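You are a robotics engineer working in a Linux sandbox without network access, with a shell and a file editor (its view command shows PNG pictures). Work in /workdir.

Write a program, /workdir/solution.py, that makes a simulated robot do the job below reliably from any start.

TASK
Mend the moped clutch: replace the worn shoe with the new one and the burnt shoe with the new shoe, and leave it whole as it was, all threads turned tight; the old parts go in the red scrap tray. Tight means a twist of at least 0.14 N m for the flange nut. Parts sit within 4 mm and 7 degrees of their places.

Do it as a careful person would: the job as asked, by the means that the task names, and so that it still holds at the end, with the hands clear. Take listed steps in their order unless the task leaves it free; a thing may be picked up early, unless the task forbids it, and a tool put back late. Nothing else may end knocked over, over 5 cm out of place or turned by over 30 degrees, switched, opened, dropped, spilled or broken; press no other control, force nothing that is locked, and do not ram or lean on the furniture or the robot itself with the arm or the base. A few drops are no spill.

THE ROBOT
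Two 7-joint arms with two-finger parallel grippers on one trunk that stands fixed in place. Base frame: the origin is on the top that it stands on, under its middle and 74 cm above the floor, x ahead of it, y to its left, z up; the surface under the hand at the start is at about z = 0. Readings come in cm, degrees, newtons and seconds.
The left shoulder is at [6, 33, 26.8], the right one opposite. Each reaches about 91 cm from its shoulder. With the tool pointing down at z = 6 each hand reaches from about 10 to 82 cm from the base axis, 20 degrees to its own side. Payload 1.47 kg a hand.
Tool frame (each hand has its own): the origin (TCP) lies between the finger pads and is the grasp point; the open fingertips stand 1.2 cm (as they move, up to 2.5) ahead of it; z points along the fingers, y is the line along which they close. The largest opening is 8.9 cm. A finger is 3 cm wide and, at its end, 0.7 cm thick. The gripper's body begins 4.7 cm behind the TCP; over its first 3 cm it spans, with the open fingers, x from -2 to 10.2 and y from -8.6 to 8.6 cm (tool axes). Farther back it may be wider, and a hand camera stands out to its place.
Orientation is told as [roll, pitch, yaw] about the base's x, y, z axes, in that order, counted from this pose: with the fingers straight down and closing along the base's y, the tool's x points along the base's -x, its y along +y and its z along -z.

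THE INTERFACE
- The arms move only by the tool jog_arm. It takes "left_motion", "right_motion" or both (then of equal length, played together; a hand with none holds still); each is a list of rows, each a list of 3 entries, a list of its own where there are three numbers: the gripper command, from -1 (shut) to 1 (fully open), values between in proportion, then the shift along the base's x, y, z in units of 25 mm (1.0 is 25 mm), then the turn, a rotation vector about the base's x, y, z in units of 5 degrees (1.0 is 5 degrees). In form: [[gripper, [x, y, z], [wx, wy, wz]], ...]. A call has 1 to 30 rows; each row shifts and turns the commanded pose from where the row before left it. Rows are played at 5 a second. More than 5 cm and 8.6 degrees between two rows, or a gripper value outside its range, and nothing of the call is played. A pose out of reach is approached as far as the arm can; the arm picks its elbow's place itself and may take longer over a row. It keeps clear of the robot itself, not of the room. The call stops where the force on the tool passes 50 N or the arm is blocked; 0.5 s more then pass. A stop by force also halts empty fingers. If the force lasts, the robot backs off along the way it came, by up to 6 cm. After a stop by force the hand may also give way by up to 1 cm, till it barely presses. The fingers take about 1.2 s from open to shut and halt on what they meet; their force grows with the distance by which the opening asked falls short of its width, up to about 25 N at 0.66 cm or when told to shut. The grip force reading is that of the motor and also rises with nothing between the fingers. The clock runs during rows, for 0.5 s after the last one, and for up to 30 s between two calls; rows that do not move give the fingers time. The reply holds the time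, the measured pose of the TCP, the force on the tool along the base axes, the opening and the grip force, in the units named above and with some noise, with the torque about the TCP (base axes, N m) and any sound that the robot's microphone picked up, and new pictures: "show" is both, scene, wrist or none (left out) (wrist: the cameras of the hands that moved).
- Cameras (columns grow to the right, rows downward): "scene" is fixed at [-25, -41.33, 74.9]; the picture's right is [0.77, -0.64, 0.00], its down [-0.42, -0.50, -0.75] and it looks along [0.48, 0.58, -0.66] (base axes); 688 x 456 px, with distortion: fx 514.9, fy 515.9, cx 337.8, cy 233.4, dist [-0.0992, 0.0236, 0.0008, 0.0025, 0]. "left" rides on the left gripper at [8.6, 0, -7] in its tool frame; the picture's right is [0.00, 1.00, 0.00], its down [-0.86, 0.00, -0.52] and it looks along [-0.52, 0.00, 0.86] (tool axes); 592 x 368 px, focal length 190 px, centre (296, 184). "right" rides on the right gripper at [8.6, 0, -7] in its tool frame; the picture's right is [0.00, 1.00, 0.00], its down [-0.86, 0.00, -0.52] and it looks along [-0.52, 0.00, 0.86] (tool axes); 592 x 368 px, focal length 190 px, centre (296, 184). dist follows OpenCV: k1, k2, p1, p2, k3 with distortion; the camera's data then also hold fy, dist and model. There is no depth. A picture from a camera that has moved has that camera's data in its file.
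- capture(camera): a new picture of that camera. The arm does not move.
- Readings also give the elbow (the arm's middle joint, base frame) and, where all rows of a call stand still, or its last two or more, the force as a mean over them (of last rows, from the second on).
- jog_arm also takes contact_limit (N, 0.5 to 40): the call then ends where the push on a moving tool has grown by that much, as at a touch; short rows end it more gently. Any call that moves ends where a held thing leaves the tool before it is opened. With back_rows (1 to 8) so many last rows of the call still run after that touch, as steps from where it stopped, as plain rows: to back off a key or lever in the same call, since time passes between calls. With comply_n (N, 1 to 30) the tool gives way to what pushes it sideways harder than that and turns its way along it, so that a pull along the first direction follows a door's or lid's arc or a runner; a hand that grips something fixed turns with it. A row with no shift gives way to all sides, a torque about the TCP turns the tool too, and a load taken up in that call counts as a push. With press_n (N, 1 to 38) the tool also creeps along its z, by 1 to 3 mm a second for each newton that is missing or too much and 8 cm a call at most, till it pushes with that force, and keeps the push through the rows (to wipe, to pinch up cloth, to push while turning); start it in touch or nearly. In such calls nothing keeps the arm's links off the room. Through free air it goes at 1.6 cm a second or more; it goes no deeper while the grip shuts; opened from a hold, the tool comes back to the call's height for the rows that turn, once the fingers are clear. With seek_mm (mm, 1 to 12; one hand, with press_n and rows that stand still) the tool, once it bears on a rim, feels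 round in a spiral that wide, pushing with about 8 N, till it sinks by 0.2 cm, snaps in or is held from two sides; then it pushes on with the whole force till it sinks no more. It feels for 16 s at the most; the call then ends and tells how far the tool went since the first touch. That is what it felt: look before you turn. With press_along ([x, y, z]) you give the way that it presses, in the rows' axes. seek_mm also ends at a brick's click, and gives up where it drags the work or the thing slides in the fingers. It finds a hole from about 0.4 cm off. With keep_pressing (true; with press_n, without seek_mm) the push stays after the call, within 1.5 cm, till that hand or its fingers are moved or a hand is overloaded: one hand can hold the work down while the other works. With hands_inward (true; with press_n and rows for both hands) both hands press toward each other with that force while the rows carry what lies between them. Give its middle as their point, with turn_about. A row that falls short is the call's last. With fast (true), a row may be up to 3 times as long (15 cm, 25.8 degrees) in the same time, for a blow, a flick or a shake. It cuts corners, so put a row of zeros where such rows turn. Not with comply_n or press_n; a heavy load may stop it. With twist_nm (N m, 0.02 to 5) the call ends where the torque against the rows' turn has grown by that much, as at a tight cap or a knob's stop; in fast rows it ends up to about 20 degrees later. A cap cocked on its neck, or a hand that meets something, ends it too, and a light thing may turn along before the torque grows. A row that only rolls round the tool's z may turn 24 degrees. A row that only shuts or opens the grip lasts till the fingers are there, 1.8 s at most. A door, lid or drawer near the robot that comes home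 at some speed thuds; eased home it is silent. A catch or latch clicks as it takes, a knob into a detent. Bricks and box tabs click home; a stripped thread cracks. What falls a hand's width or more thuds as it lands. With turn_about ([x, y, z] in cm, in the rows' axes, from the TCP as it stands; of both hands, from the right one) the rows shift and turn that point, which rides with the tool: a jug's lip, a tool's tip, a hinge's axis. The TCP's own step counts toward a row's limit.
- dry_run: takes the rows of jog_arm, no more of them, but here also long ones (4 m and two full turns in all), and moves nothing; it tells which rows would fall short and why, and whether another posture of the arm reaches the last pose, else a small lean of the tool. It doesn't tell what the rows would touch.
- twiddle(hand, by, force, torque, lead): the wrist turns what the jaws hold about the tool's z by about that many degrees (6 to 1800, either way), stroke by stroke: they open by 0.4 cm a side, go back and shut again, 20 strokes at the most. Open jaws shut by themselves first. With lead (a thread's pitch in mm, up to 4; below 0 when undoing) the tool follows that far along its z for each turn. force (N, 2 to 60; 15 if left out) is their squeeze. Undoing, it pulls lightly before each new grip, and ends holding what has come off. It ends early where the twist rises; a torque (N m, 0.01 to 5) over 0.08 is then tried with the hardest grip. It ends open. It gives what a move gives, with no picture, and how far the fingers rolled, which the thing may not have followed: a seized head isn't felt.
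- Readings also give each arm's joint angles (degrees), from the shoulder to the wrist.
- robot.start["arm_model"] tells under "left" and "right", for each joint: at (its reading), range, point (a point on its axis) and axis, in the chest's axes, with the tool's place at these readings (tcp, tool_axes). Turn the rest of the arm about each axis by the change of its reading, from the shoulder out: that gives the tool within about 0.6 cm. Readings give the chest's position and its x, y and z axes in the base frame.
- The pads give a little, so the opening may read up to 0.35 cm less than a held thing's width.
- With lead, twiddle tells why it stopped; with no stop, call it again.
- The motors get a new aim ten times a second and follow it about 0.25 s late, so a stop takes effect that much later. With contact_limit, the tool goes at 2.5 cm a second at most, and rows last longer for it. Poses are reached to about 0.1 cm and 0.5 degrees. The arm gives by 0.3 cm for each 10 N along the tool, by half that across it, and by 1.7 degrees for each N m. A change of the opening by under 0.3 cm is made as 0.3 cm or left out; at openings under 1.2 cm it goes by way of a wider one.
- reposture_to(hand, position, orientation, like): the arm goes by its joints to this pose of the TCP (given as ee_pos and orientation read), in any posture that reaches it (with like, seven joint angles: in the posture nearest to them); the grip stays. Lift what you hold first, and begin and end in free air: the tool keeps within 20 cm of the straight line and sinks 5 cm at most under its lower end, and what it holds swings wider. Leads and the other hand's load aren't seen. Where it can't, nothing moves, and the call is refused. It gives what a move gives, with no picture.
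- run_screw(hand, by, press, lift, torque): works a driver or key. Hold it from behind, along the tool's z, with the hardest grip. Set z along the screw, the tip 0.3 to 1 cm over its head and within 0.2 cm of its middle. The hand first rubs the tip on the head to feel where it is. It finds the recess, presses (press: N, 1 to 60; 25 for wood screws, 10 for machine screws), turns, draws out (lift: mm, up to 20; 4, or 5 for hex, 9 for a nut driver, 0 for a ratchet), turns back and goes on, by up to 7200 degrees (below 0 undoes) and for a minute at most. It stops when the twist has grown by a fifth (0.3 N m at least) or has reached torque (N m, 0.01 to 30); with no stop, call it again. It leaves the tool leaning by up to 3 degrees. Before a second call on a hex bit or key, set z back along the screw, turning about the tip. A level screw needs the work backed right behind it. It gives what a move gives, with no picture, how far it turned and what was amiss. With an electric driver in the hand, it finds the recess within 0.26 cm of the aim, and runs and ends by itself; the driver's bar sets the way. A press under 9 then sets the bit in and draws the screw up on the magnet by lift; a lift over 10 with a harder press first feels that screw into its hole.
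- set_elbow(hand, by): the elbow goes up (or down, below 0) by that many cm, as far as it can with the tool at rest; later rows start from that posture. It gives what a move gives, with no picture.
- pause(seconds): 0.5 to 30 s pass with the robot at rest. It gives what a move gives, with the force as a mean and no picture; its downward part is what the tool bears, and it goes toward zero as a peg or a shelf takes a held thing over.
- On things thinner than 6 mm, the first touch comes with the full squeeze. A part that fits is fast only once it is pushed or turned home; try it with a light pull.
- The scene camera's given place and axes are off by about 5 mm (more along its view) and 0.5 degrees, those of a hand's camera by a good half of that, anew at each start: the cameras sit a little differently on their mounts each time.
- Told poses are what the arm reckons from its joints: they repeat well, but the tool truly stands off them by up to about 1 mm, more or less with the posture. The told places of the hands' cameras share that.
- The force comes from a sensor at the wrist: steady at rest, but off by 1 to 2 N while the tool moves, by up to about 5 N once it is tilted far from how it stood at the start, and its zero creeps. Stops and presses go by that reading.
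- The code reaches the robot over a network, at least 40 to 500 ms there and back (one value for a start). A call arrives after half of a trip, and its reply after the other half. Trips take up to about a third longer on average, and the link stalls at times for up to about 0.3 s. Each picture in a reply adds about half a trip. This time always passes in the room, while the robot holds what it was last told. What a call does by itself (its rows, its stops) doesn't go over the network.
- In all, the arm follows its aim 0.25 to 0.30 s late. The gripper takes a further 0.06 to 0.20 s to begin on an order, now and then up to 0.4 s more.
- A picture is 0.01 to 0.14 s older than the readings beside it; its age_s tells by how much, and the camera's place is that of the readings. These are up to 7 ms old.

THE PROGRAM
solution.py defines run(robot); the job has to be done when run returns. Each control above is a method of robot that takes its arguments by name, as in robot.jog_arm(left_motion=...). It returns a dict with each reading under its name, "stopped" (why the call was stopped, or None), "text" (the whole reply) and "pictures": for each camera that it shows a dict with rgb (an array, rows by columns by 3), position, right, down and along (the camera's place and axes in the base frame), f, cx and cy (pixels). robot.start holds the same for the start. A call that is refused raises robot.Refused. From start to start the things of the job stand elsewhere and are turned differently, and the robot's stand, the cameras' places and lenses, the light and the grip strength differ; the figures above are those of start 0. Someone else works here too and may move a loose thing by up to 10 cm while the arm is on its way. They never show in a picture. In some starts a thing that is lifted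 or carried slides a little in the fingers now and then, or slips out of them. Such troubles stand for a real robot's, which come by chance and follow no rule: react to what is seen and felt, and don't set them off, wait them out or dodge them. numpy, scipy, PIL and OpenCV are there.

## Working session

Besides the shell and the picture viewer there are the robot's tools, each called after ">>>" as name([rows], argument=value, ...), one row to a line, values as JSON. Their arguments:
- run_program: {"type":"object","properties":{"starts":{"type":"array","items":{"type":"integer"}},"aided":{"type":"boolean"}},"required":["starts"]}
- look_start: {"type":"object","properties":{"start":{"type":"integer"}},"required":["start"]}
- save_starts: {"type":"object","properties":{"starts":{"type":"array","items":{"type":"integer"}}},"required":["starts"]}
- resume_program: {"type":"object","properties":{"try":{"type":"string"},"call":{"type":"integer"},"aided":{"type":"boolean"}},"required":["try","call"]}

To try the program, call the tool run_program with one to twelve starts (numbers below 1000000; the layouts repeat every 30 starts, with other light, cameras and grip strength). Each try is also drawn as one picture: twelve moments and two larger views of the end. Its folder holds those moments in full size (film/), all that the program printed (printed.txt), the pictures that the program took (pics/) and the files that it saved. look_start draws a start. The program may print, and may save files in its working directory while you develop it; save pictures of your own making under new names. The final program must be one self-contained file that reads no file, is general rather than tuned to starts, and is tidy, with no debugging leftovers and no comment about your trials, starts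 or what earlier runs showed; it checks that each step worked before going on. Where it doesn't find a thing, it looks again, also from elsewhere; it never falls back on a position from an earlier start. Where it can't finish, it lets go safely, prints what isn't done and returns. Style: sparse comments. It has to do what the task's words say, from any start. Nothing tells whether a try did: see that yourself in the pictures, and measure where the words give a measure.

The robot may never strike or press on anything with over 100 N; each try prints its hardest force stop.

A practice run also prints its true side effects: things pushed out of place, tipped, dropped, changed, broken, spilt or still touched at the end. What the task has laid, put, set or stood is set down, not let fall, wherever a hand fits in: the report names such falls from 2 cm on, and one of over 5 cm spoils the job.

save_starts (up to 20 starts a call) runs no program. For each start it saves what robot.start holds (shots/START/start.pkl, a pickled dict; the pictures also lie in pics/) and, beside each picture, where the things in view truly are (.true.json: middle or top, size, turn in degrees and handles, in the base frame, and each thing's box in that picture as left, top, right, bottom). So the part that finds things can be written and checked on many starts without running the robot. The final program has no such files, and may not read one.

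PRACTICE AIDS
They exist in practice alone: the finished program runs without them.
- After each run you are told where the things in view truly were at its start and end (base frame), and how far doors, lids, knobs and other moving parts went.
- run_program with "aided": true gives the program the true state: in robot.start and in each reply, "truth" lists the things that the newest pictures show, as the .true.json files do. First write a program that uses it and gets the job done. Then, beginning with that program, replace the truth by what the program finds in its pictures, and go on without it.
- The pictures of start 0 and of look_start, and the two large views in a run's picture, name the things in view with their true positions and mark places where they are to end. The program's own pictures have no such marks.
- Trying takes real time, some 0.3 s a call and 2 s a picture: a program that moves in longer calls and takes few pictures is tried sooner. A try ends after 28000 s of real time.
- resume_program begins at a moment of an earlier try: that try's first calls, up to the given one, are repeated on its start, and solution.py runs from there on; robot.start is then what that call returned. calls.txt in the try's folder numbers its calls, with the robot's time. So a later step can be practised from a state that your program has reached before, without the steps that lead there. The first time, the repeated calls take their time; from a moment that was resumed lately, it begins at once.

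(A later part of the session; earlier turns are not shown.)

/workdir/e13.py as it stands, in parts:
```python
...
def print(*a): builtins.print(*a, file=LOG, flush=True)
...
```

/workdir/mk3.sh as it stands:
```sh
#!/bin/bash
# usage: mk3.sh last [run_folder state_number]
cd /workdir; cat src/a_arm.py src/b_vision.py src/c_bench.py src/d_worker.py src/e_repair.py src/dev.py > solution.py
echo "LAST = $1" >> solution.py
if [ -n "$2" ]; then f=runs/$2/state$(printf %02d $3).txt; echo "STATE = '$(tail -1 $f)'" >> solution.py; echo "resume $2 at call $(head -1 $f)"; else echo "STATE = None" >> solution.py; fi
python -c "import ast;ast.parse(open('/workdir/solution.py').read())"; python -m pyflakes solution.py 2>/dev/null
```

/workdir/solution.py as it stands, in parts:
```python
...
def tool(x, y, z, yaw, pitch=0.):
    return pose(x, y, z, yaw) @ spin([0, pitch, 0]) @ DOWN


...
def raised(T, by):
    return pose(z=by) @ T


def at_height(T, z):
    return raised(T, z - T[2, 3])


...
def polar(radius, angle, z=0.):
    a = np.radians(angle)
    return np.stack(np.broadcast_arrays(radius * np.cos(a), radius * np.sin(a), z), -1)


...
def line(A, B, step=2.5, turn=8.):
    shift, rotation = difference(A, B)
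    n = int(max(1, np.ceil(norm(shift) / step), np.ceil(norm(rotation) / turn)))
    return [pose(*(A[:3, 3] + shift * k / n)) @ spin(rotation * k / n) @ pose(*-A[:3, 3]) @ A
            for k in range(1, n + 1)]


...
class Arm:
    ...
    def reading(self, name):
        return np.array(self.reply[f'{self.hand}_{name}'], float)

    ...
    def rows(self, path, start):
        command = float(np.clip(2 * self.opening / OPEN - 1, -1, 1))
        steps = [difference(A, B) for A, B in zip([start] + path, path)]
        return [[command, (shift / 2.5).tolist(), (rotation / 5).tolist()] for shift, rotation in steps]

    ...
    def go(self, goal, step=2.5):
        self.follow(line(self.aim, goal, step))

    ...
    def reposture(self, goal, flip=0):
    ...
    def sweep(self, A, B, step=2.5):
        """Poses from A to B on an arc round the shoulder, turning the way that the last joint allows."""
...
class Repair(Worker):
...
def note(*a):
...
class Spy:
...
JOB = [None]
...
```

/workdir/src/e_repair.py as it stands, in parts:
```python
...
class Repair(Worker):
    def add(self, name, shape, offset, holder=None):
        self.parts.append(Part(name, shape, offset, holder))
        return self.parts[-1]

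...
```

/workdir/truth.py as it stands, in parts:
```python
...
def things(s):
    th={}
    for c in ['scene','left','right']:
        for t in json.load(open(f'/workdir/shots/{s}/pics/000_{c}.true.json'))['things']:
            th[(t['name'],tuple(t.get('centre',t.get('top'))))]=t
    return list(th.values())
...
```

```bash
cd /workdir && ls runs | tail -12 && ls runs/023_start2 | head -80 | tr '\n' ' ' && cut -c1-200 runs/023_start2/log.txt
```

```text
017_start7
017_start8
018_start1
019_start1
020_start1
021_start1
022_start1
023_start16
023_start2
023_start26
023_start27
024_start1
c006.pkl c008.pkl c010.pkl c012.pkl c014.pkl c017.pkl c020.pkl c023.pkl c026.pkl c029.pkl c044.pkl c058.pkl c072.pkl c085.pkl c088.pkl c098.pkl c105.pkl c113.pkl c119.pkl c130.pkl c145.pkl c160.pkl c168.pkl c176.pkl c183.pkl c190.pkl c200.pkl c203.pkl c206.pkl c213.pkl c222.pkl c226.pkl c232.pkl c238.pkl c241.pkl c247.pkl c255.pkl c261.pkl calls.txt film film.png log.txt pics printed.txt solution.py state00.txt state01.txt state02.txt state03.txt state04.txt state05.txt state06.txt state07.txt state08.txt state09.txt state10.txt state11.txt state12.txt state13.txt state14.txt state15.txt [0 0] ===== 0 survey real 0
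[14 24] ===== 1 calibrate real 25
[26 47] calibrated 4 ok n1208 0.94 d[-0.25 -0.1   0.  ] r[0.  0.  0.1] [ 0.1  -0.21 -0.23] [ 0.06 -0.2  -0.22]
[26 47] ===== 2 nut off real 40
[29 54] refit clutch ok n80 1.00 d[0.03 0.   0.04] r[ 0.  0. -0.]
[29 54] refit nut ok n38 0.83 d[-0.02 -0.06  0.  ] r[0.  0.  0.3]
[32 124] twiddle None (19.48 3.06 11.86 y-49.1 t0.1,1.0) 2.64
[33 197] twiddle None (19.52 3.05 12.24 y-48.9 t-0.6,0.7) 2.64
[34 228] twiddle it has come off its thread and is still held (19.52 3.13 12.94 y-48.6 t-0.7,0.9) 1.68
[41 241] ===== 3 bell off real 217
[44 248] refit clutch ok n39 1.00 d[-0.05 -0.04  0.01] r[ 0.  0. -0.]
[44 248] refit bell ok n187 0.99 d[ 0.01  0.   -0.03] r[0.  0.  0.1]
[47 256] gripped bell 3.12 -0.06 [ 0.7 -0.2  0.2]
[55 276] ===== 4 springs off real 243
[58 280] refit clutch ok n124 1.00 d[ 0.03  0.04 -0.03] r[ 0.  0. -0.]
[58 280] refit spring ok n57 0.79 d[ 0.01 -0.01  0.01] r[0.  0.  0.3]
[61 288] gripped spring 1.04 0.03 [-0.5 -0.7  0.2]
[72 312] refit clutch ok n123 1.00 d[ 0.01  0.04 -0.04] r[0.  0.  0.1]
[72 312] refit spring ok n59 0.82 d[-0.    0.05  0.01] r[0.  0.  0.2]
[75 320] gripped spring 1.04 0.14 [ 0.4 -0.5  0.3]
[82 334] ===== 5 apart real 285
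[85 339] refit clutch ok n97 1.00 d[ 0.02 -0.03 -0.01] r[ 0.  0. -0.]
[85 339] shades [np.float32(51.674706), np.float32(16.464706)] (19.53 3.14 3.47 y-89.7 t0.0,0.0)
[85 339] ===== 6 worn out real 289
[88 342] refit clutch ok n80 0.98 d[-0.03 -0.06  0.07] r[0.  0.  0.1]
[88 342] refit worn shoe ok n117 0.94 d[-0.03  0.06 -0.03] r[0.2 0.7 1.1]
[93 354] swung True -1.06 0.48 (25.81 1.84 8.19 y21.4 t0.3,-0.1) (25.81 1.87 8.08 y21.6 t0.0,0.0) [ 0.3 -0.3 -0.9]
[98 359] refit clutch ok n78 0.87 d[-0.03  0.05 -0.01] r[ 0.   0.  -0.1]
[98 359] refit worn shoe ok n92 0.74 d[-0.02  0.04 -0.03] r[0.  0.  0.9]
[101 367] gripped worn shoe 3.01 0.02 [-1.6 -1.3  0.7]
[105 374] held worn shoe ok n67 0.81 d[ 0.2  -0.13  0.06] r[-1.3  1.9  0.7]
[105 374] refit scrap tray BAD n22 0.34 d[-0.14 -0.3  -0.02] r[0. 0. 2.]
[105 374] no tray
[109 382] ===== 7 new 1 real 319
[113 392] refit new shoe ok n160 0.94 d[ 0.32  0.11 -0.02] r[ 0.  0. -0.]
[116 401] gripped new shoe 3.01 -0.01 [ 0.1 -0.5  0.3]
[119 407] refit clutch ok n70 0.76 d[ 0.02  0.02 -0.03] r[0. 0. 0.]
[119 407] held new shoe ok n104 0.93 d[-0.11 -0.06  0.02] r[ 0.1  0.1 -0.8]
[124 412] insert new shoe (24.40 -0.83 6.22 y39.5 t0.0,0.2) (24.36 -0.86 8.40 y39.5 t0.0,0.0)
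[125 417]    down True -0.01 (24.43 -0.84 6.21 y39.5 t-0.3,0.4) [-0.7  0.2  0.4] [-0.01 -0.09  0.  ]
[130 423] refit clutch ok n95 1.00 d[-0.02 -0.04 -0.01] r[0. 0. 0.]
[130 423] refit new shoe ok n163 0.95 d[-0.02 -0.01 -0.02] r[-0.6  2.2  0.1]
[140 439] swung True 44.93 0.48 (22.23 5.53 8.24 y66.6 t-0.2,-0.0) (22.18 5.62 8.03 y66.5 t0.0,0.0) [-3.9 -7.7 -1. ]
[142 442] ===== 8 burnt out real 360
[145 445] refit clutch ok n86 0.85 d[-0.02  0.14  0.06] r[ 0.   0.  -0.1]
[145 445] refit burnt shoe ok n94 0.91 d[-0.01 -0.07 -0.06] r[-0.1 -0.7 -0.4]
[155 461] swung True 0.41 0.48 (13.20 4.44 8.24 y21.4 t0.0,0.0) (13.13 4.47 8.09 y21.5 t0.0,0.0) [10.   4.2 -1.8]
[160 472] refit clutch ok n88 1.00 d[ 0.07 -0.05 -0.06] r[0.  0.  0.1]
[160 472] refit burnt shoe ok n92 0.71 d[-0.06 -0.02 -0.01] r[ 0.   0.  -1.1]
[163 480] gripped burnt shoe 3.01 0.08 [-1.5 -1.6  1.5]
[168 492] held burnt shoe ok n60 0.71 d[ 0.24 -0.07  0.11] r[-1.2  2.3  2.4]
[168 492] refit scrap tray BAD n18 0.39 d[-0.4   0.19  0.  ] r[0.  0.  0.4]
[172 499] ===== 9 new 2 real 408
[176 508] refit new shoe ok n159 0.94 d[-0.13 -0.11 -0.  ] r[0.  0.  0.2]
[180 517] gripped new shoe 3.01 0.04 [-1.   0.1  2. ]
[183 521] refit clutch ok n90 0.96 d[ 0.02 -0.05  0.01] r[0.  0.  0.1]
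[183 521] held new shoe ok n99 0.82 d[ 0.08 -0.14 -0.04] r[ 0.4  0.2 -0.6]
[184 523] insert new shoe (14.58 6.87 6.23 y-140.1 t-0.5,-0.4) (14.58 6.90 8.39 y-139.9 t-0.5,-0.4)
[185 527]    down True 0.06 (14.59 6.88 6.29 y-140.4 t-0.5,-0.4) [-0.8 -0.3  0. ] [ 0.09 -0.12  0.01]
[190 537] refit clutch ok n67 1.00 d[-0.03  0.01 -0.04] r[0.  0.  0.1]
[190 537] refit new shoe ok n135 0.98 d[ 0.04 -0.03  0.03] r[ 0.1 -2.8  0.4]
[195 549] swung True 44.9 0.48 (16.80 0.61 8.16 y66.4 t0.3,-0.1) (16.80 0.64 8.00 y66.7 t0.0,0.0) [-0.6  0.   0.1]
[197 552] ===== 10 check real 443
[200 556] refit clutch ok n120 1.00 d[-0.01  0.    0.01] r[ 0.  0. -0.]
[200 556] refit new shoe ok n163 0.93 d[-0.02  0.02  0.02] r[0.  0.  0.2]
[200 556] shoe (-0.02 -0.02 0.02 y0.2 t0.0,0.0)
[200 556] refit new shoe ok n113 0.96 d[-0.01 -0.04  0.01] r[0.  0.  0.2]
[200 556] shoe (-0.04 0.02 0.01 y-0.0 t0.0,0.0)
[203 560] refit clutch ok n87 1.00 d[-0.02  0.02  0.01] r[0. 0. 0.]
[203 560] refit new shoe ok n142 0.99 d[ 0.03 -0.02 -0.  ] r[0. 0. 0.]
[203 560] shoe (0.00 0.00 0.02 y0.3 t0.0,0.0)
[203 560] refit new shoe ok n136 0.97 d[ 0.04 -0.02 -0.  ] r[ 0.   0.  -0.5]
[203 560] shoe (-0.06 -0.02 0.01 y-0.5 t0.0,0.0)
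[203 560] ===== 11 spring 1 real 448
[203 560] span 4.94
[206 568] refit spring ok n68 0.94 d[0.04 0.17 0.02] r[0.  0.  1.1]
[209 576] gripped spring 1.04 -0.01 [-0.6  0.4  0.2]
[213 585] refit clutch ok n118 0.99 d[ 0.04 -0.05 -0.01] r[ 0.  0. -0.]
[213 585] held spring ok n38 0.84 d[-0.07  0.16 -0.08] r[-0.2  0.5 -0.3]
[218 590] insert spring (21.25 5.59 7.94 y-4.7 t-0.3,-0.5) (21.19 5.57 9.33 y-4.7 t-0.2,-0.8)
[219 593]    down True 0.23 (21.21 5.51 8.17 y-4.7 t-0.2,-0.8) [-0.2 -0.3  0.1] [ 0.05 -0.02  0.  ]
[222 596] refit clutch ok n119 0.99 d[ 0.02  0.   -0.01] r[ 0.  0. -0.]
[222 596] refit spring ok n55 0.76 d[ 0.04 -0.12  0.21] r[ 2.7 -1.1 -0.6]
[222 596] ===== 12 spring 2 real 472
[222 596] span 5.01
[226 606] refit spring ok n72 1.00 d[0.05 0.14 0.02] r[ 0.   0.  -0.2]
[229 614] gripped spring 1.04 0.0 [-0.1 -0.3  0.4]
[232 618] refit clutch ok n115 1.00 d[-0.03  0.03  0.03] r[ 0.  0. -0.]
[232 618] held spring ok n44 0.90 d[-0.16 -0.14 -0.15] r[ 0.1 -0.5 -0.9]
[234 621] insert spring (17.85 0.42 7.95 y175.1 t-0.2,-0.6) (17.87 0.39 9.32 y174.7 t0.1,-0.6)
[235 623]    down True 0.16 (17.83 0.40 8.11 y174.8 t0.1,-0.6) [-0.1 -0.1  0.3] [ 0.01 -0.01  0.01]
[238 626] refit clutch ok n120 1.00 d[-0.   -0.   -0.01] r[0. 0. 0.]
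[238 626] refit spring ok n53 0.74 d[-0.04  0.01  0.11] r[ 0.5  0.7 -0.7]
[238 626] ===== 13 bell on real 492
[241 631] refit bell ok n188 0.97 d[-0.03  0.05 -0.02] r[ 0.  0. -0.]
[244 640] gripped bell 3.12 -0.04 [-1.   0.1  1.2]
[247 646] refit clutch ok n36 1.00 d[-0.   -0.04 -0.  ] r[ 0.  0. -0.]
[247 646] held bell ok n101 0.87 d[-0.02  0.09 -0.  ] r[-0.5 -0.1 -0.3]
[248 647] insert bell (19.53 3.11 9.53 y60.2 t-0.2,-0.2) (19.50 3.11 16.36 y60.2 t0.0,0.1)
[250 655]    down True 0.03 (19.54 3.10 9.56 y60.2 t0.0,0.1) [-0.4  0.5 -2.7] [-0.08 -0.03  0.  ]
[252 658] ===== 14 nut on real 514
[255 664] refit nut ok n44 0.98 d[-0.07  0.1   0.01] r[0. 0. 1.]
[258 673] gripped nut 1.68 0.06 [-0.2 -0.1  0.2]
[261 677] refit clutch ok n80 1.00 d[ 0.03 -0.    0.04] r[ 0.   0.  -0.1]
[261 677] held nut ok n22 0.79 d[-0.03 -0.04 -0.12] r[ 0.  -0.9  0. ]
[266 682] insert nut (19.52 3.06 12.46 y120.2 t-0.6,-0.5) (19.56 3.04 13.21 y120.0 t-0.6,-0.3)
[267 685]    down True -0.23 (19.51 2.96 12.23 y120.5 t-0.3,-0.8) [ 0.7 -0.6  0.5] [-0.07  0.    0.02]
[268 749] twiddle None (19.48 3.03 11.84 y-90.6 t0.2,-0.9) 2.64 t: 749.3 | left_ee_pos: [19.48, 3.03, 11.84] | left_orientation: [0.9, 0.2, -90.6] | left_wrist_force: [-0.4, -0.1, -0.2] | left_mean fo
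[269 811] twiddle None (19.48 3.03 11.49 y-91.0 t-0.0,-1.1) 2.64 t: 811.4 | left_ee_pos: [19.48, 3.03, 11.49] | left_orientation: [1.1, 0.0, -91.0] | left_wrist_force: [-0.4, 0.4, 0.0] | left_mean for
[270 836] twiddle the twist at the wrist rose to the torque asked for (19.49 3.05 11.44 y-6.6 t-0.3,-1.1) 2.64 t: 835.6 | left_ee_pos: [19.49, 3.05, 11.44] | left_orientation: [-0.2, -1.1, -6.6] | lef
[272 839] ===== 15 clear real 656
[274 842] END real 657
```

```bash
cd /workdir && cat show.py lib.py truth.py; head -c 1500 runs/023_start2/calls.txt; ls runs/023_start2/film; nproc; free -g
```

```text
# overlay of believed part poses on saved captures:  show.py run c1 c2 ... [-s scale] [--crop]
exec(open('/workdir/lib.py').read())
import argparse
a=argparse.ArgumentParser();a.add_argument('run');a.add_argument('n',nargs='+',type=int);a.add_argument('-s',type=float,default=1.5);a.add_argument('-c',type=int,default=2);a.add_argument('--crop',type=int,nargs=4,default=[116,0,476,300]);a.add_argument('--raw',action='store_true');a.add_argument('-g',type=float,default=.75)
a=a.parse_args(); ims=[]
for n in a.n:
    pic,T,w,M,parts,truth=pickle.load(open(f'/workdir/runs/{a.run}/c{n:03d}.pkl','rb')); v=View(pic,M,T,w)
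    x0,y0,x1,y1=a.crop
    im=cv2.resize(np.ascontiguousarray(pic['rgb'][y0:y1,x0:x1,::-1]),None,fx=a.s,fy=a.s,interpolation=cv2.INTER_CUBIC); im=(255*(im/255.)**a.g).astype(np.uint8)
    if not a.raw:
        for name,sh,P,h in parts:
            e=SH[sh].edges(apply(inv(P),v.camera[:3,3]))
            for x,y in (v.project(apply(P,e[:,:3]))+.5-[x0,y0])*a.s:
                if 0<=x<im.shape[1] and 0<=y<im.shape[0]: im[int(y),int(x)]=(0,255,0) if h!='arm' else (255,0,255)
    cv2.putText(im,str(n),(4,14),0,.5,(0,255,255),1); ims.append(im)
while len(ims)%a.c: ims.append(ims[0]*0)
cv2.imwrite('/workdir/v/m.png',np.vstack([np.hstack(ims[k:k+a.c]) for k in range(0,len(ims),a.c)]))
import pickle,glob,sys,time,json
for f in ['a_arm','b_vision','c_bench','d_worker','e_repair']: exec(open(f'/workdir/src/{f}.py').read())
def note(*a): pass
def fmt(T):
    lean = difference(level(T) @ (DOWN if T[2, 2] < 0 else np.eye(4)), T)[1]
    return '(%.2f %.2f %.2f y%.1f t%.1f,%.1f)' % (*T[:3, 3], yaw_of(T), lean[0], lean[1])
SH={type(s).__name__:s for s in (PLATE,TRAY,SHOE,OLD_SHOE,SPRING,NUT,BELL)}
import json,pickle
def things(s):
    th={}
    for c in ['scene','left','right']:
        for t in json.load(open(f'/workdir/shots/{s}/pics/000_{c}.true.json'))['things']:
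            th[(t['name'],tuple(t.get('centre',t.get('top'))))]=t
    return list(th.values())
def start(s): return pickle.load(open(f'/workdir/shots/{s}/start.pkl','rb'))
1 0.8 s jog_arm
2 4.3 s reposture_to
3 5.2 s jog_arm
4 7.2 s reposture_to
5 8.1 s jog_arm
6 8.2 s capture
7 11.2 s jog_arm
8 11.4 s capture
9 18.4 s jog_arm
10 18.6 s capture
11 20.7 s jog_arm
12 20.9 s capture
13 23.6 s jog_arm
14 23.8 s capture
15 29.6 s dry_run
16 33.2 s jog_arm
17 33.4 s capture
18 33.7 s dry_run
19 37.6 s jog_arm
20 37.8 s capture
21 38.1 s dry_run
22 42.7 s jog_arm
23 43.0 s capture
24 43.3 s dry_run
25 47.2 s jog_arm
26 47.4 s capture
27 47.9 s dry_run
28 53.8 s jog_arm
29 54.0 s capture
30 55.3 s jog_arm
31 58.6 s jog_arm
32 123.6 s twiddle
33 197.0 s twiddle
34 227.8 s twiddle
35 229.5 s jog_arm
36 230.0 s dry_run
37 234.1 s jog_arm
38 235.9 s jog_arm
39 238.0 s jog_arm
40 239.5 s jog_arm
41 241.4 s jog_arm
42 241.9 s dry_run
43 247.6 s jog_arm
44 247.8 s capture
45 249.9 s jog_arm
46 254.1 s jog_arm
47 255.8 s jog_arm
48 260.9 s jog_arm
49 261.1 s dry_run
50 267.8 s jog_arm
51 268.9 s jog_arm
52 270.9 s jog_arm
53 273.3 s jog_arm
54 274.8 s jog_arm
55 276.5 s jog_arm
56 276.8 s dry_run
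57 280.3 s jog_arm
58 280.4 s capture
59 282.6 s jog_arm
60 286.7 s jog_arm
61 288.4 s jog_arm
62 290.3 s jog_arm
63 290.6 s dry_run
64 297.3 s jog_arm
65 299.7 s jog_arm
66 301.7 s jog_arm
67 304.2 s jog_arm
68 305.7 s jog_arm
69 307.4 s jog_arm
70 307.6 s dry_run
71 311.5 s jog_arm
72 311.7 s capture
73 313.9 s jog_arm
74 318.4 s jog_arm
75 319.9 s jog_arm
76 321.8 s jog_arm
77 322.1 s dry_run
78 326.2 s jog_arm
79 328.1 s jog_arm
80 330.6 s jog_arm
81 331.9 s jog_a00_0s.png
01_18s.png
02_38s.png
03_54s.png
04_228s.png
05_271s.png
06_339s.png
07_399s.png
08_472s.png
09_556s.png
10_654s.png
11_842s.png
2
               total        used        free      shared  buff/cache   available
Mem:               3           0           3           0           0           3
Swap:              0           0           0
```

View /workdir/runs/023_start2/film.png

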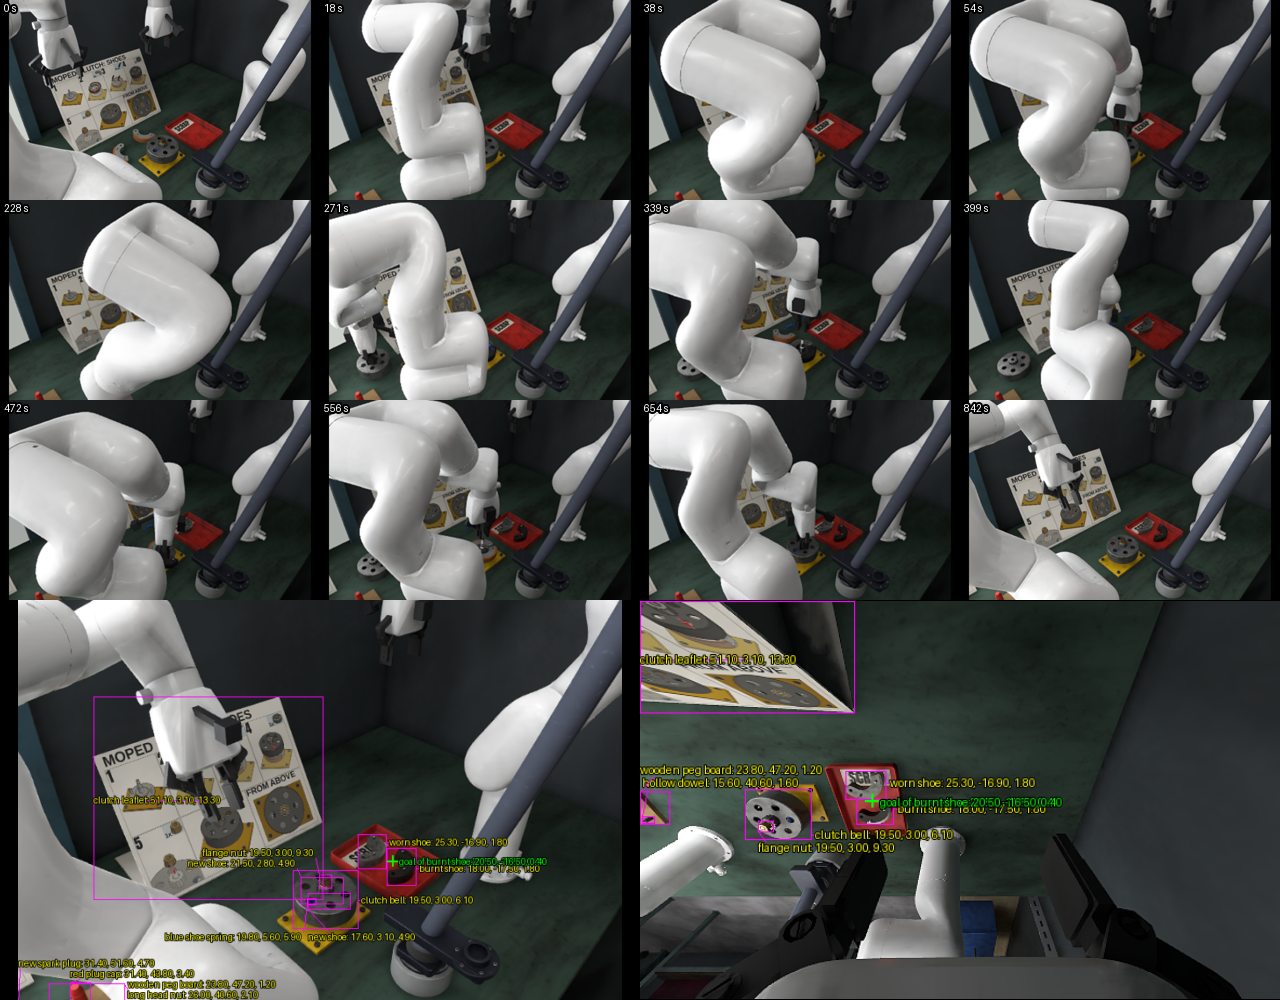

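```bash
cd /workdir && cut -c1-220 runs/023_start26/log.txt | tail -42; echo; cut -c1-260 runs/023_start27/log.txt | tail -30
```

```text
[137 432] refit burnt shoe ok n116 0.89 d[-0.02 -0.01  0.01] r[-0.6 -1.   0.1]
[143 443] swung True -0.08 0.49 (18.12 14.39 8.04 y-158.9 t0.1,0.0) (18.07 14.33 7.96 y-158.9 t0.0,0.0) [ 2.2  0.7 -1. ]
[151 461] refit clutch ok n90 1.00 d[0.   0.02 0.03] r[ 0.  0. -0.]
[151 461] refit burnt shoe ok n91 0.70 d[-0.08 -0.01 -0.03] r[ 0.  0. -1.]
[154 468] gripped burnt shoe 3.0 -0.0 [1.3 2.3 0.5]
[156 470]    short: left hand would fall short: row 11, 12, 13, 14, 15, 18, 19 (row 11: joint 1 at its end (1 is at the shoulder); short by 2.2 cm and 4.0 degrees; another posture 
[157 470]    short: left hand would fall short: row 11, 12, 13, 14, 15, 18, 20, 22, 24, 28, 29, 30 (row 11: joint 1 at its end (1 is at the shoulder); short by 2.5 cm and 2.0 degre
[158 470]    short: left hand would fall short: row 22, 23, 24, 25, 26, 29, 30 (row 22: joint 1 at its end (1 is at the shoulder); short by 1.8 cm and 1.0 degrees; another posture 
[159 470]    short: left hand would fall short: row 11, 12, 13, 14, 15, 18, 19 (row 11: joint 1 at its end (1 is at the shoulder); short by 2.4 cm and 6.0 degrees; another posture 
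[160 470]    short: left hand would fall short: row 6, 7, 8, 9, 10, 11, 12, 13, 14, 15, 16 (row 6: joint 1 at its end (1 is at the shoulder); short by 5.1 cm and 4.0 degrees; anoth
[161 470]    short: left hand would fall short: row 12, 13, 14, 15, 16 (row 12: joint 1 at its end (1 is at the shoulder); short by 1.8 cm and 1.0 degrees; another posture of the a
[162 470]    short: left hand would fall short: row 11, 12, 13, 14, 15, 18, 19 (row 11: joint 1 at its end (1 is at the shoulder); short by 1.5 cm and 2.0 degrees; another posture 
[163 470]    short: left hand would fall short: row 11, 12, 13, 14, 15, 18, 20, 22, 26, 27, 28 (row 11: joint 1 at its end (1 is at the shoulder); short by 1.5 cm and 1.0 degrees; 
[164 470]    short: left hand would fall short: row 20, 21, 22, 23, 24, 27 (row 20: joint 1 at its end (1 is at the shoulder); short by 0.7 cm and 1.0 degrees; another posture of t
[165 470]    short: left hand would fall short: row 11, 12, 13, 14, 15, 18, 19 (row 11: joint 1 at its end (1 is at the shoulder); short by 1.7 cm and 3.0 degrees; another posture 
[166 470]    short: left hand would fall short: row 11, 12, 13, 14, 15, 18, 20, 22, 24, 28, 29, 30 (row 11: joint 1 at its end (1 is at the shoulder); short by 1.7 cm and 1.0 degre
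[167 470]    short: left hand would fall short: row 22, 23, 24, 25, 26, 29 (row 22: joint 1 at its end (1 is at the shoulder); short by 0.9 cm and 1.0 degrees; another posture of t
[168 470]    short: left hand would fall short: row 11, 12, 13, 14, 15, 18, 19 (row 11: joint 1 at its end (1 is at the shoulder); short by 2.3 cm and 5.0 degrees; another posture 
[169 470]    short: left hand would fall short: row 11, 12, 13, 14, 15, 18, 20, 22, 24, 28, 29, 30 (row 11: joint 1 at its end (1 is at the shoulder); short by 2.7 cm and 2.0 degre
[170 470]    short: left hand would fall short: row 22, 23, 24, 25, 26, 29, 30 (row 22: joint 1 at its end (1 is at the shoulder); short by 1.8 cm and 2.0 degrees; another posture 
[171 470]    short: left hand would fall short: row 11, 12, 13, 14, 15, 16, 19, 20 (row 11: joint 1 at its end (1 is at the shoulder); short by 0.8 cm and 2.0 degrees; another post
[172 470]    short: left hand would fall short: row 6, 7, 8, 9, 10, 11, 12, 13, 14, 15, 16 (row 6: joint 1 at its end (1 is at the shoulder); short by 5.1 cm and 4.0 degrees; anoth
[173 470]    short: left hand would fall short: row 13, 14, 15, 16, 17 (row 13: joint 1 at its end (1 is at the shoulder); short by 2.6 cm and 2.0 degrees; another posture of the a
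[174 470]    short: left hand would fall short: row 11, 12, 13, 14, 15, 16, 19 (row 11: joint 1 at its end (1 is at the shoulder); short by 0.9 cm and 2.0 degrees; another posture 
[175 470]    short: left hand would fall short: row 6, 7, 8, 9, 10, 11, 12, 13, 14, 15, 16, 17, 18 (row 6: joint 1 at its end (1 is at the shoulder); short by 1.3 cm and 1.0 degree
[176 470]    short: left hand would fall short: row 14, 15, 16, 17, 18 (row 14: joint 1 at its end (1 is at the shoulder); short by 2.6 cm and 2.0 degrees; another posture of the a
[177 470]    short: left hand would fall short: row 11, 12, 13, 14, 15, 18, 19 (row 11: joint 1 at its end (1 is at the shoulder); short by 1.5 cm and 2.0 degrees; another posture 
[178 470]    short: left hand would fall short: row 11, 12, 13, 14, 15, 19, 21, 23, 26, 27, 28 (row 11: joint 1 at its end (1 is at the shoulder); short by 1.4 cm and 1.0 degrees; 
[179 470]    short: left hand would fall short: row 20, 21, 22, 23, 24, 27, 28 (row 20: joint 1 at its end (1 is at the shoulder); short by 0.8 cm and 1.0 degrees; another posture 
[180 470]    short: left hand would fall short: row 11, 12, 13, 14, 15, 18, 19 (row 11: joint 1 at its end (1 is at the shoulder); short by 2.0 cm and 3.0 degrees; another posture 
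[181 470]    short: left hand would fall short: row 11, 12, 13, 14, 15, 18, 20, 22, 24, 27, 28, 29 (row 11: joint 1 at its end (1 is at the shoulder); short by 1.9 cm and 2.0 degre
[182 470]    short: left hand would fall short: row 21, 22, 23, 24, 25, 28, 29 (row 21: joint 1 at its end (1 is at the shoulder); short by 1.7 cm and 1.0 degrees; another posture 
[183 470]    short: left hand would fall short: row 11, 12, 13, 14, 15, 18, 19 (row 11: joint 1 at its end (1 is at the shoulder); short by 1.8 cm and 4.0 degrees; another posture 
[184 470]    short: left hand would fall short: row 11, 12, 13, 14, 15, 19, 22, 24, 28, 29, 30 (row 11: joint 1 at its end (1 is at the shoulder); short by 1.8 cm and 1.0 degrees; 
[185 470]    short: left hand would fall short: row 22, 23, 24, 25, 26, 29, 30 (row 22: joint 1 at its end (1 is at the shoulder); short by 0.9 cm and 1.0 degrees; another posture 
[186 470]    short: left hand would fall short: row 11, 12, 13, 14, 15, 18, 19 (row 11: joint 1 at its end (1 is at the shoulder); short by 2.4 cm and 5.0 degrees; another posture 
[187 470]    short: left hand would fall short: row 11, 12, 13, 14, 15, 28, 29, 30 (row 11: joint 1 at its end (1 is at the shoulder); short by 2.8 cm and 2.0 degrees; another post
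[188 470]    short: left hand would fall short: row 22, 23, 24, 25, 26, 29, 30 (row 22: joint 1 at its end (1 is at the shoulder); short by 2.0 cm and 1.0 degrees; another posture 
[189 470]    short: left hand would fall short: row 11, 12, 13, 14, 15, 16, 19, 20 (row 11: joint 1 at its end (1 is at the shoulder); short by 0.9 cm and 2.0 degrees; another post
[190 470]    short: left hand would fall short: row 6, 7, 8, 9, 10, 11, 12, 13, 14, 15, 16 (row 6: joint 1 at its end (1 is at the shoulder); short by 5.3 cm and 4.0 degrees; anoth
[191 470]    short: left hand would fall short: row 13, 14, 15, 16, 17 (row 13: joint 1 at its end (1 is at the shoulder); short by 2.6 cm and 3.0 degrees; another posture of the a
[191 470] FAILED Mishap('there is no place for the burnt shoe') [('run', 1246), ('<lambda>', 1166), ('remove_shoe', 1117), ('scrap', 1104), ('carry', 914)]

[48 244] refit clutch ok n94 1.00 d[-0.    0.03 -0.02] r[ 0.  0. -0.]
[48 244] refit bell ok n183 0.97 d[ 0.01 -0.02  0.02] r[0.  0.  0.1]
[53 253] gripped bell 3.12 -0.0 [ 0.1 -0.5  0. ]
[61 274] ===== 4 springs off real 239
[64 280] refit clutch ok n125 1.00 d[-0.01 -0.01 -0.05] r[0.  0.  0.1]
[64 280] refit spring ok n59 0.82 d[0.02 0.02 0.02] r[0.  0.  0.3]
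[67 288] gripped spring 1.04 0.07 [ 0.5 -0.2  0.4]
[79 315] refit clutch ok n111 0.97 d[ 0.06 -0.    0.02] r[0. 0. 0.]
[79 315] refit spring ok n53 0.74 d[-0.01  0.08  0.01] r[0.  0.  0.1]
[81 319] missed spring 1.8 1.01
[86 323] refit clutch ok n112 0.99 d[-0.04 -0.01 -0.03] r[0. 0. 0.]
[86 323] refit spring ok n65 0.90 d[-0.    0.01  0.01] r[0.  0.  0.1]
[89 331] gripped spring 1.04 0.26 [ 0.6  0.1 -0.3]
[96 344] ===== 5 apart real 289
[99 347] refit clutch ok n94 1.00 d[0.01 0.04 0.03] r[ 0.  0. -0.]
[99 347] shades [np.float32(53.080208), np.float32(17.403372)] (14.41 3.16 3.48 y-90.2 t0.0,0.0)
[99 347] ===== 6 worn out real 291
[102 350] refit clutch ok n82 1.00 d[-0.02 -0.05  0.02] r[0. 0. 0.]
[102 350] refit worn shoe ok n114 0.92 d[-0.04  0.06 -0.02] r[0.2 0.9 1.2]
[110 364] swung True -1.23 0.48 (20.75 1.86 8.17 y21.1 t-0.1,0.1) (20.70 1.85 8.05 y21.1 t0.0,0.0) [3.4 1.6 0. ]
[115 368] refit clutch ok n85 0.92 d[ 0.04  0.04 -0.03] r[ 0.   0.  -0.1]
[115 368] refit worn shoe ok n91 0.71 d[ 0.03  0.04 -0.04] r[0.  0.  0.6]
[118 376] gripped worn shoe 3.0 -0.05 [-0.7 -2.4  0.3]
[122 383] held worn shoe ok n69 0.79 d[ 0.26 -0.13  0.07] r[-0.8  0.8  2.5]
[122 383] refit scrap tray BAD n31 0.49 d[-0.08  0.01 -0.04] r[ 0.   0.  -0.1]
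[126 390] ===== 7 new 1 real 322
[133 414]    short: left hand would fall short: row 16 (row 16: the arm would meet the robot's body; short by 1.3 cm and 7.0 degrees; another posture of the arm reaches the last po
[134 414]    short: left hand would fall short: row 16 (row 16: the arm would meet the robot's body; short by 2.1 cm and 3.0 degrees; another posture of the arm reaches the last po
[135 414]    short: left hand would fall short: row 16 (row 16: the arm would meet the robot's body; short by 1.9 cm and 3.0 degrees; another posture of the arm reaches the last po
[138 416] FAILED Mishap('the left arm could not change its posture (it found no way there; nothing moved)') [('run', 1246), ('<lambda>', 1165), ('fit_shoe', 1121), ('take', 885), ('pick', 873), ('approach', 846), ('turn_forearm', 762), ('reposture', 274)]
```

```bash
cd /workdir && cat > t5.py <<'E'
from truth import *
import numpy as np
for s in range(30):
    th=things(s); c=[t for t in th if t['name']=='clutch bell'][0]
    out=[]
    seen=set()
    for t in th:
        if t['name']=='new shoe':
            p=t.get('centre',t.get('top')); 
            if tuple(p) in seen: continue
            seen.add(tuple(p))
            out.append('(%.1f %.1f y%d r%.0f b%.0f)'%(p[0],p[1],t.get('turn',t.get('yaw',0)),np.hypot(p[0]-6,p[1]-33),np.degrees(np.arctan2(p[1]-33,p[0]-6))))
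    print(s,c.get('centre',c.get('top'))[:2],*out)
print(th[0])
E
python t5.py; ls *.py; cat x3.py | head -40
```

```text
0 [14.5, 3.0] (13.9 17.9 y-110 r17 b-62) (26.7 22.9 y-31 r23 b-26)
1 [29.5, 3.0] (38.5 12.4 y123 r38 b-32) (11.7 16.3 y147 r18 b-71)
2 [19.5, 3.0] (30.5 12.8 y-3 r32 b-40) (32.7 -0.1 y47 r43 b-51)
3 [14.5, 3.0] (15.5 18.9 y130 r17 b-56) (28.3 6.7 y-69 r34 b-50)
4 [24.5, 8.0] (34.9 8.2 y-37 r38 b-41) (16.3 25.6 y-87 r13 b-36)
5 [24.5, 3.0] (38.3 28.9 y106 r33 b-7) (22.0 27.8 y61 r17 b-18)
6 [29.5, 8.0] (20.1 23.4 y-142 r17 b-34) (39.6 22.6 y-158 r35 b-17)
7 [14.5, 8.0] (0.4 20.4 y-164 r14 b-114) (22.1 28.4 y166 r17 b-16)
8 [29.5, -7.0] (13.1 16.8 y-123 r18 b-66) (29.5 15.7 y-57 r29 b-36)
9 [24.5, 8.0] (38.4 9.4 y171 r40 b-36) (9.8 17.0 y-138 r16 b-77)
10 [29.5, -7.0] (48.0 17.9 y-173 r45 b-20) (16.7 15.3 y-124 r21 b-59)
11 [29.5, -7.0] (12.2 8.5 y8 r25 b-76) (34.4 17.1 y73 r33 b-29)
12 [24.5, -2.0] (15.1 19.5 y-56 r16 b-56) (37.9 1.8 y130 r45 b-44)
13 [24.5, 8.0] (34.2 25.7 y74 r29 b-15)
14 [29.5, 3.0] (34.4 18.6 y91 r32 b-27) (20.8 19.0 y-10 r20 b-43)
15 [19.5, -2.0] (32.9 -1.0 y104 r43 b-52) (19.5 13.4 y48 r24 b-55)
16 [24.5, -2.0] (25.0 24.2 y-125 r21 b-25) (27.9 11.6 y-41 r31 b-44)
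17 [19.5, 3.0] (1.1 11.2 y89 r22 b-103) (27.2 27.2 y143 r22 b-15)
18 [19.5, 8.0] (6.0 12.9 y115 r20 b-90) (30.0 31.5 y127 r24 b-4)
19 [29.5, 3.0] (18.6 23.3 y-120 r16 b-38) (16.1 8.0 y126 r27 b-68)
20 [19.5, 3.0] (30.3 5.7 y-39 r37 b-48) (3.8 21.6 y169 r12 b-101)
21 [19.5, -2.0] (22.3 22.7 y45 r19 b-32) (31.6 3.4 y173 r39 b-49)
22 [14.5, 3.0] (2.8 16.5 y171 r17 b-101) (24.3 18.4 y25 r23 b-39)
23 [29.5, 3.0] (6.1 17.9 y-115 r15 b-90) (41.2 26.2 y-91 r36 b-11)
24 [19.5, 8.0] (13.0 21.6 y-172 r13 b-58) (30.2 21.2 y-130 r27 b-26)
25 [29.5, -7.0] (17.9 19.1 y-27 r18 b-49) (32.2 18.0 y102 r30 b-30)
26 [24.5, 13.0] (18.8 40.4 y-138 r15 b30) (33.7 33.2 y-18 r28 b0)
27 [14.5, 3.0] (25.2 -1.8 y154 r40 b-61) (12.3 21.4 y68 r13 b-61)
28 [29.5, 3.0] (8.3 15.0 y17 r18 b-83) (33.4 16.8 y-49 r32 b-31)
29 [29.5, 3.0] (24.6 17.5 y12 r24 b-40) (38.0 16.3 y-99 r36 b-28)
{'name': 'new shoe', 'centre': [24.6, 17.5, 1.4], 'size': [9.4, 6.2, 2.8], 'yaw': 12.0, 'tilt': 0, 'foot_top_z': [0.0, 2.8], 'box': [412, 3, 457, 69]}
c1.py
devlib.py
e1.py
e10.py
e11.py
e12.py
e13.py
e14.py
e2.py
e3.py
e4.py
e5.py
e6.py
e7.py
e8.py
e9.py
g1.py
g2.py
g3.py
geo.py
k1.py
lib.py
mont.py
o1.py
ortho.py
show.py
solution.py
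t1.py
t2.py
t3.py
t4.py
t5.py
truth.py
x1.py
x2.py
x3.py

def run(robot):
    robot = Spy(robot)
    job, first = restore(robot, STATE); JOB[0] = job; arm = job.arm
    note(sorted(arm.reply.keys()))
    J = lambda tag: note(tag, fmt(arm.pose), arm.reading('joint angles'), arm.reading('elbow'), None if arm.chain.solve(arm.pose, arm.flip) is None else arm.chain.solve(arm.pose, arm.flip).round())
    seat = job.plate.pose @ SPRING_SEATS[0]
    for s in (1.3, 1.6, 1.9, 2.2):
        g = seat @ pose(yaw=180) @ tool(s, 0, 2.72, 0)
        arm.opening = 1.3
        job.travel(raised(g, 6)); job.sight_clutch(); seat = job.plate.pose @ SPRING_SEATS[0]; g = seat @ pose(yaw=180) @ tool(s, 0, 2.72, 0)
        arm.go(raised(g, 3.2)); arm.settle(raised(g, 3.2)); t = arm.lower(g, 4, .3); arm.settle(g); note('shift', s, t, arm.z - g[2, 3], arm.reading('wrist_force'))
        for w in (1.7, 2.05, 2.4, 2.75):
            arm.grip(w); note('   ', w, arm.width, arm.reading('wrist_force'), (inv(g) @ arm.pose)[:3, 3])
            if norm(arm.reading('wrist_force')) > 5: break
        arm.grip(1.3); arm.go(raised(g, 6))
    arm.opening = 4
    for x, y, z, j7 in [(24, 13, 14, 90), (24, 13, 14, 160), (30, -6, 8, 160), (30, -6, 8, 0), (20, 14, 14, 0), (20, 14, 14, -160), (40, 0, 8, -160), (40, 0, 8, 160), (20, 14, 14, 160), (20, 14, 14, 90)]:
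        T = tool(x, y, z, j7 + 180 + arm.chain.bearing(pose(x, y))[1])
        ok = job.travel(T); J('travel %s' % ok)
        if abs(arm.reading('joint angles')[2]) > 25:
            arm.call('set_elbow', hand='left', by=15); J('   elbow')
```

```bash
cd /workdir && cat > x4.py <<'E'

def run(robot):
    robot = Spy(robot); job = Repair(robot); JOB[0] = job
    L, R = job.arm, Arm(robot, 'right')
    R.go(at_height(R.aim, 36)); R.reposture(tool(38, -38, 36, 180))
    def code(arm, T, opening=5):
        arm.opening = opening
        path = arm.sweep(arm.aim, raised(T, 14), 6) + line(raised(T, 14), T, 3.5)
        path = path[::-1][::int(np.ceil(len(path) / 30))][::-1]
        text = robot.r.dry_run(**{arm.hand + '_motion': arm.rows(path, arm.aim)})['text']
        if 'fall short' not in text: return 'Y'
        REASONS.add(text.split('(row')[1].split(':')[1].split(';')[0])
        return 'p' if 'another posture' in text else '.'
    REASONS = set()
    def table(arm, tag):
        note(tag, arm.reading('joint angles'))
        for r in (12, 15, 18, 21):
            out = []
            for b in (-115, -90, -60, -30, 0, 30):
                x, y, _ = polar(r, b) + [6, 33, 0]
                out.append(''.join(code(arm, tool(x, y, 2.75, b + k)) for k in range(0, 360, 45)))
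            note('  r', r, *out)
    L.go(at_height(L.aim, 34)); L.reposture(tool(34, 44, 36, 200))
    R.reposture(tool(24, 6, 30, 245))
    table(R, 'right')
    R.reposture(tool(38, -38, 36, 180))
    L.reposture(tool(26, 16, 32, 140)); table(L, 'left 0')
    L.reposture(tool(26, 16, 32, -40), 1); table(L, 'left +1')
    L.reposture(tool(26, 16, 32, 140)); L.reposture(tool(26, 16, 32, -40), -1); table(L, 'left -1')
    note(REASONS)
E
./mk3.sh 0 && cat x4.py >> solution.py
```

```text
(no output)
```

>>> run_program(starts=[27], aided=true)

```text
start 27: the program ran to its end; ended at 21 s after 14 calls; force stops 0; side effects: none; picture: runs/025_start27/film.png
truly, at the start (base frame, cm): new shoe middle [25.2, -1.8, 1.4], turned 154.0 degrees; new shoe middle [12.3, 21.4, 1.4], turned 68.0 degrees; blue shoe spring middle [14.3, 0.3, 5.9], turned 175.0 degrees; clutch bell middle [14.5, 3.0, 6.1], turned -90.0 degrees; flange nut middle [14.5, 3.0, 9.3], turned -90.0 degrees; worn shoe middle [16.4, 2.8, 4.9], turned -90.0 degrees; burnt shoe middle [12.6, 3.2, 4.9], turned 90.0 degrees; red scrap tray top [15.5, -16.5, 0.4], turned -90.0 degrees; clutch leaflet middle [43.6, 2.9, 13.3], turned -86.0 degrees; red plug cap middle [26.4, 43.8, 3.4], turned -90.0 degrees; long head nut middle [21.0, 40.6, 2.1], turned -90.0 degrees; red scrap tray middle [15.5, -16.5, 1.3], turned -90.0 degrees
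truly, at the end (base frame, cm): new shoe middle [25.2, -1.8, 1.4], turned 154.0 degrees; new shoe middle [12.3, 21.4, 1.4], turned 68.0 degrees; blue shoe spring middle [14.3, 0.3, 5.9], turned 175.0 degrees; clutch bell middle [14.5, 3.0, 6.1], turned -90.0 degrees; flange nut middle [14.5, 3.0, 9.3], turned -90.0 degrees; worn shoe middle [16.4, 2.8, 4.9], turned -90.0 degrees; burnt shoe middle [12.6, 3.2, 4.9], turned 90.0 degrees; red scrap tray top [15.5, -16.5, 0.4], turned -90.0 degrees; red plug cap middle [26.4, 43.8, 3.4], turned -90.0 degrees; long head nut middle [21.0, 40.6, 2.1], turned -90.0 degrees; long head nut middle [21.0, 45.0, 2.1], turned -90.0 degrees; new spark plug middle [26.4, 51.6, 4.7], turned -90.0 degrees; thick washer middle [15.8, 40.6, 2.1], turned -90.0 degrees; long head nut middle [21.0, 49.4, 2.1], turned -90.0 degrees; thick washer middle [15.8, 45.0, 2.1], turned -90.0 degrees; wooden peg board middle [18.8, 47.2, 1.2], turned -90.0 degrees
END
```

```bash
cd /workdir && cat runs/025_start27/log.txt
```

```text
[0 0] ===== 0 survey real 0
[14 21] END real 21
```

```bash
cd /workdir && echo "exit 0" >> mk3.sh; ./mk3.sh 0 && cat x4.py >> solution.py; tail -3 solution.py
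```

```text
    L.reposture(tool(26, 16, 32, -40), 1); table(L, 'left +1')
    L.reposture(tool(26, 16, 32, 140)); L.reposture(tool(26, 16, 32, -40), -1); table(L, 'left -1')
    note(REASONS)
```

>>> run_program(starts=[27], aided=true)

```text
start 27: the program ran to its end; ended at 94 s after 778 calls; force stops 0; side effects: none; picture: runs/026_start27/film.png
truly, at the start (base frame, cm): new shoe middle [25.2, -1.8, 1.4], turned 154.0 degrees; new shoe middle [12.3, 21.4, 1.4], turned 68.0 degrees; blue shoe spring middle [14.3, 0.3, 5.9], turned 175.0 degrees; clutch bell middle [14.5, 3.0, 6.1], turned -90.0 degrees; flange nut middle [14.5, 3.0, 9.3], turned -90.0 degrees; worn shoe middle [16.4, 2.8, 4.9], turned -90.0 degrees; burnt shoe middle [12.6, 3.2, 4.9], turned 90.0 degrees; red scrap tray top [15.5, -16.5, 0.4], turned -90.0 degrees; clutch leaflet middle [43.6, 2.9, 13.3], turned -86.0 degrees; red plug cap middle [26.4, 43.8, 3.4], turned -90.0 degrees; long head nut middle [21.0, 40.6, 2.1], turned -90.0 degrees; red scrap tray middle [15.5, -16.5, 1.3], turned -90.0 degrees
truly, at the end (base frame, cm): new shoe middle [25.2, -1.8, 1.4], turned 154.0 degrees; new shoe middle [12.3, 21.4, 1.4], turned 68.0 degrees; clutch bell middle [14.5, 3.0, 6.1], turned -90.0 degrees; flange nut middle [14.5, 3.0, 9.3], turned -90.0 degrees; worn shoe middle [16.4, 2.8, 4.9], turned -90.0 degrees; burnt shoe middle [12.6, 3.2, 4.9], turned 90.0 degrees; red scrap tray top [15.5, -16.5, 0.4], turned -90.0 degrees; clutch leaflet middle [43.6, 2.9, 13.3], turned -86.0 degrees; long head nut middle [21.0, 40.6, 2.1], turned -90.0 degrees; red plug cap middle [26.4, 43.8, 3.4], turned -90.0 degrees; thick washer middle [15.8, 40.6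, 2.1], turned -90.0 degrees; long head nut middle [21.0, 45.0, 2.1], turned -90.0 degrees; hollow dowel middle [10.6, 40.6, 1.6], turned -90.0 degrees; thick washer middle [15.8, 45.0, 2.1], turned -90.0 degrees; hollow dowel middle [10.6, 45.0, 1.6], turned -90.0 degrees; wooden peg board middle [18.8, 47.2, 1.2], turned -90.0 degrees
```

```bash
cd /workdir && cat runs/026_start27/log.txt
```

```text
[5 12] right [ 6.570e+01 -9.600e+00 -5.000e-01  1.155e+02  1.000e-01  7.410e+01
  2.000e-01]
[5 12]   r 12 ........ ........ ........ ........ ........ ........
[5 12]   r 15 ........ ........ ........ .p.ppp.p .p.YYY.Y ........
[5 12]   r 18 pppppppp pppppppp pppppppp ppYYYYYY .pYYYYYY ........
[5 12]   r 21 pppppppp ppppYYpY pppYYYpY YYYYYYYY YYYYYYYY ........
[7 32] left 0 [ 4.040e+01 -4.300e+01  1.000e-01  1.378e+02 -1.000e-01  8.520e+01
  6.000e-01]
[7 32]   r 12 .....p.. ........ ...pp..p ........ ........ ........
[7 32]   r 15 .p.ppp.p .p.ppp.p .p.ppp.p .p.ppp.p .p.ppp.p .p.ppp.p
[7 32]   r 18 pYYYYppp YYYYYYpp YYYYYYYp YYYYYYYp .YYYYYYp .YYYYYYp
[7 32]   r 21 YYYYYYYY YYYYYYYY YYYYYYYY YYYYYYYY YYYYYYYY YYYYYYYY
[8 54] left +1 [114.7 -27.3 -51.  116.7 158.9 -81.7  30. ]
[8 54]   r 12 .....p.. ........ ...Yp..p ........ ........ ........
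[8 54]   r 15 .Y.YYY.Y .Y.YYY.Y .Y.YYY.Y .Y.YYY.Y .Y.YpY.Y .Y.YpY.Y
[8 54]   r 18 pppppYpY pYYpYYYY YYYpYYYY YYYYYYYY .YYYYYYY .YYYYYYY
[8 54]   r 21 pppppppp pppppppp YYYpYYYY YYYYYYYY YYYYYYYY YYYYYYYY
[10 78] left -1 [ -30.6  -25.4   49.4  116.5 -160.5  -81.1  -27.1]
[10 78]   r 12 .....p.. ........ ...pp..p ........ ........ ........
[10 78]   r 15 .p.ppY.p .p.ppY.Y .p.ppY.Y .p.ppY.Y .p.YYY.Y .p.YYY.Y
[10 78]   r 18 pppppYpY pppppYpY ppYppYYY ppYYYppY .pYYYppY .pYpYppY
[10 78]   r 21 ppppYppY YYYYYYYY pYYYYYYY pYYYYpYY YYYYYppY pYYYYppY
[10 78] {' joint 4, 7 at its end (1 is at the shoulder)', ' joint 1, 5, 7 at its end (1 is at the shoulder)', ' the arm would meet the other arm', ' joint 5 at its end (1 is at the shoulder)', ' joint 2, 4 at its end (1 is at the shoulder)', ' joint 1, 5 at its end (1 is at the shoulder)', " the arm would meet the robot's body", ' the arm is stretched'}
```

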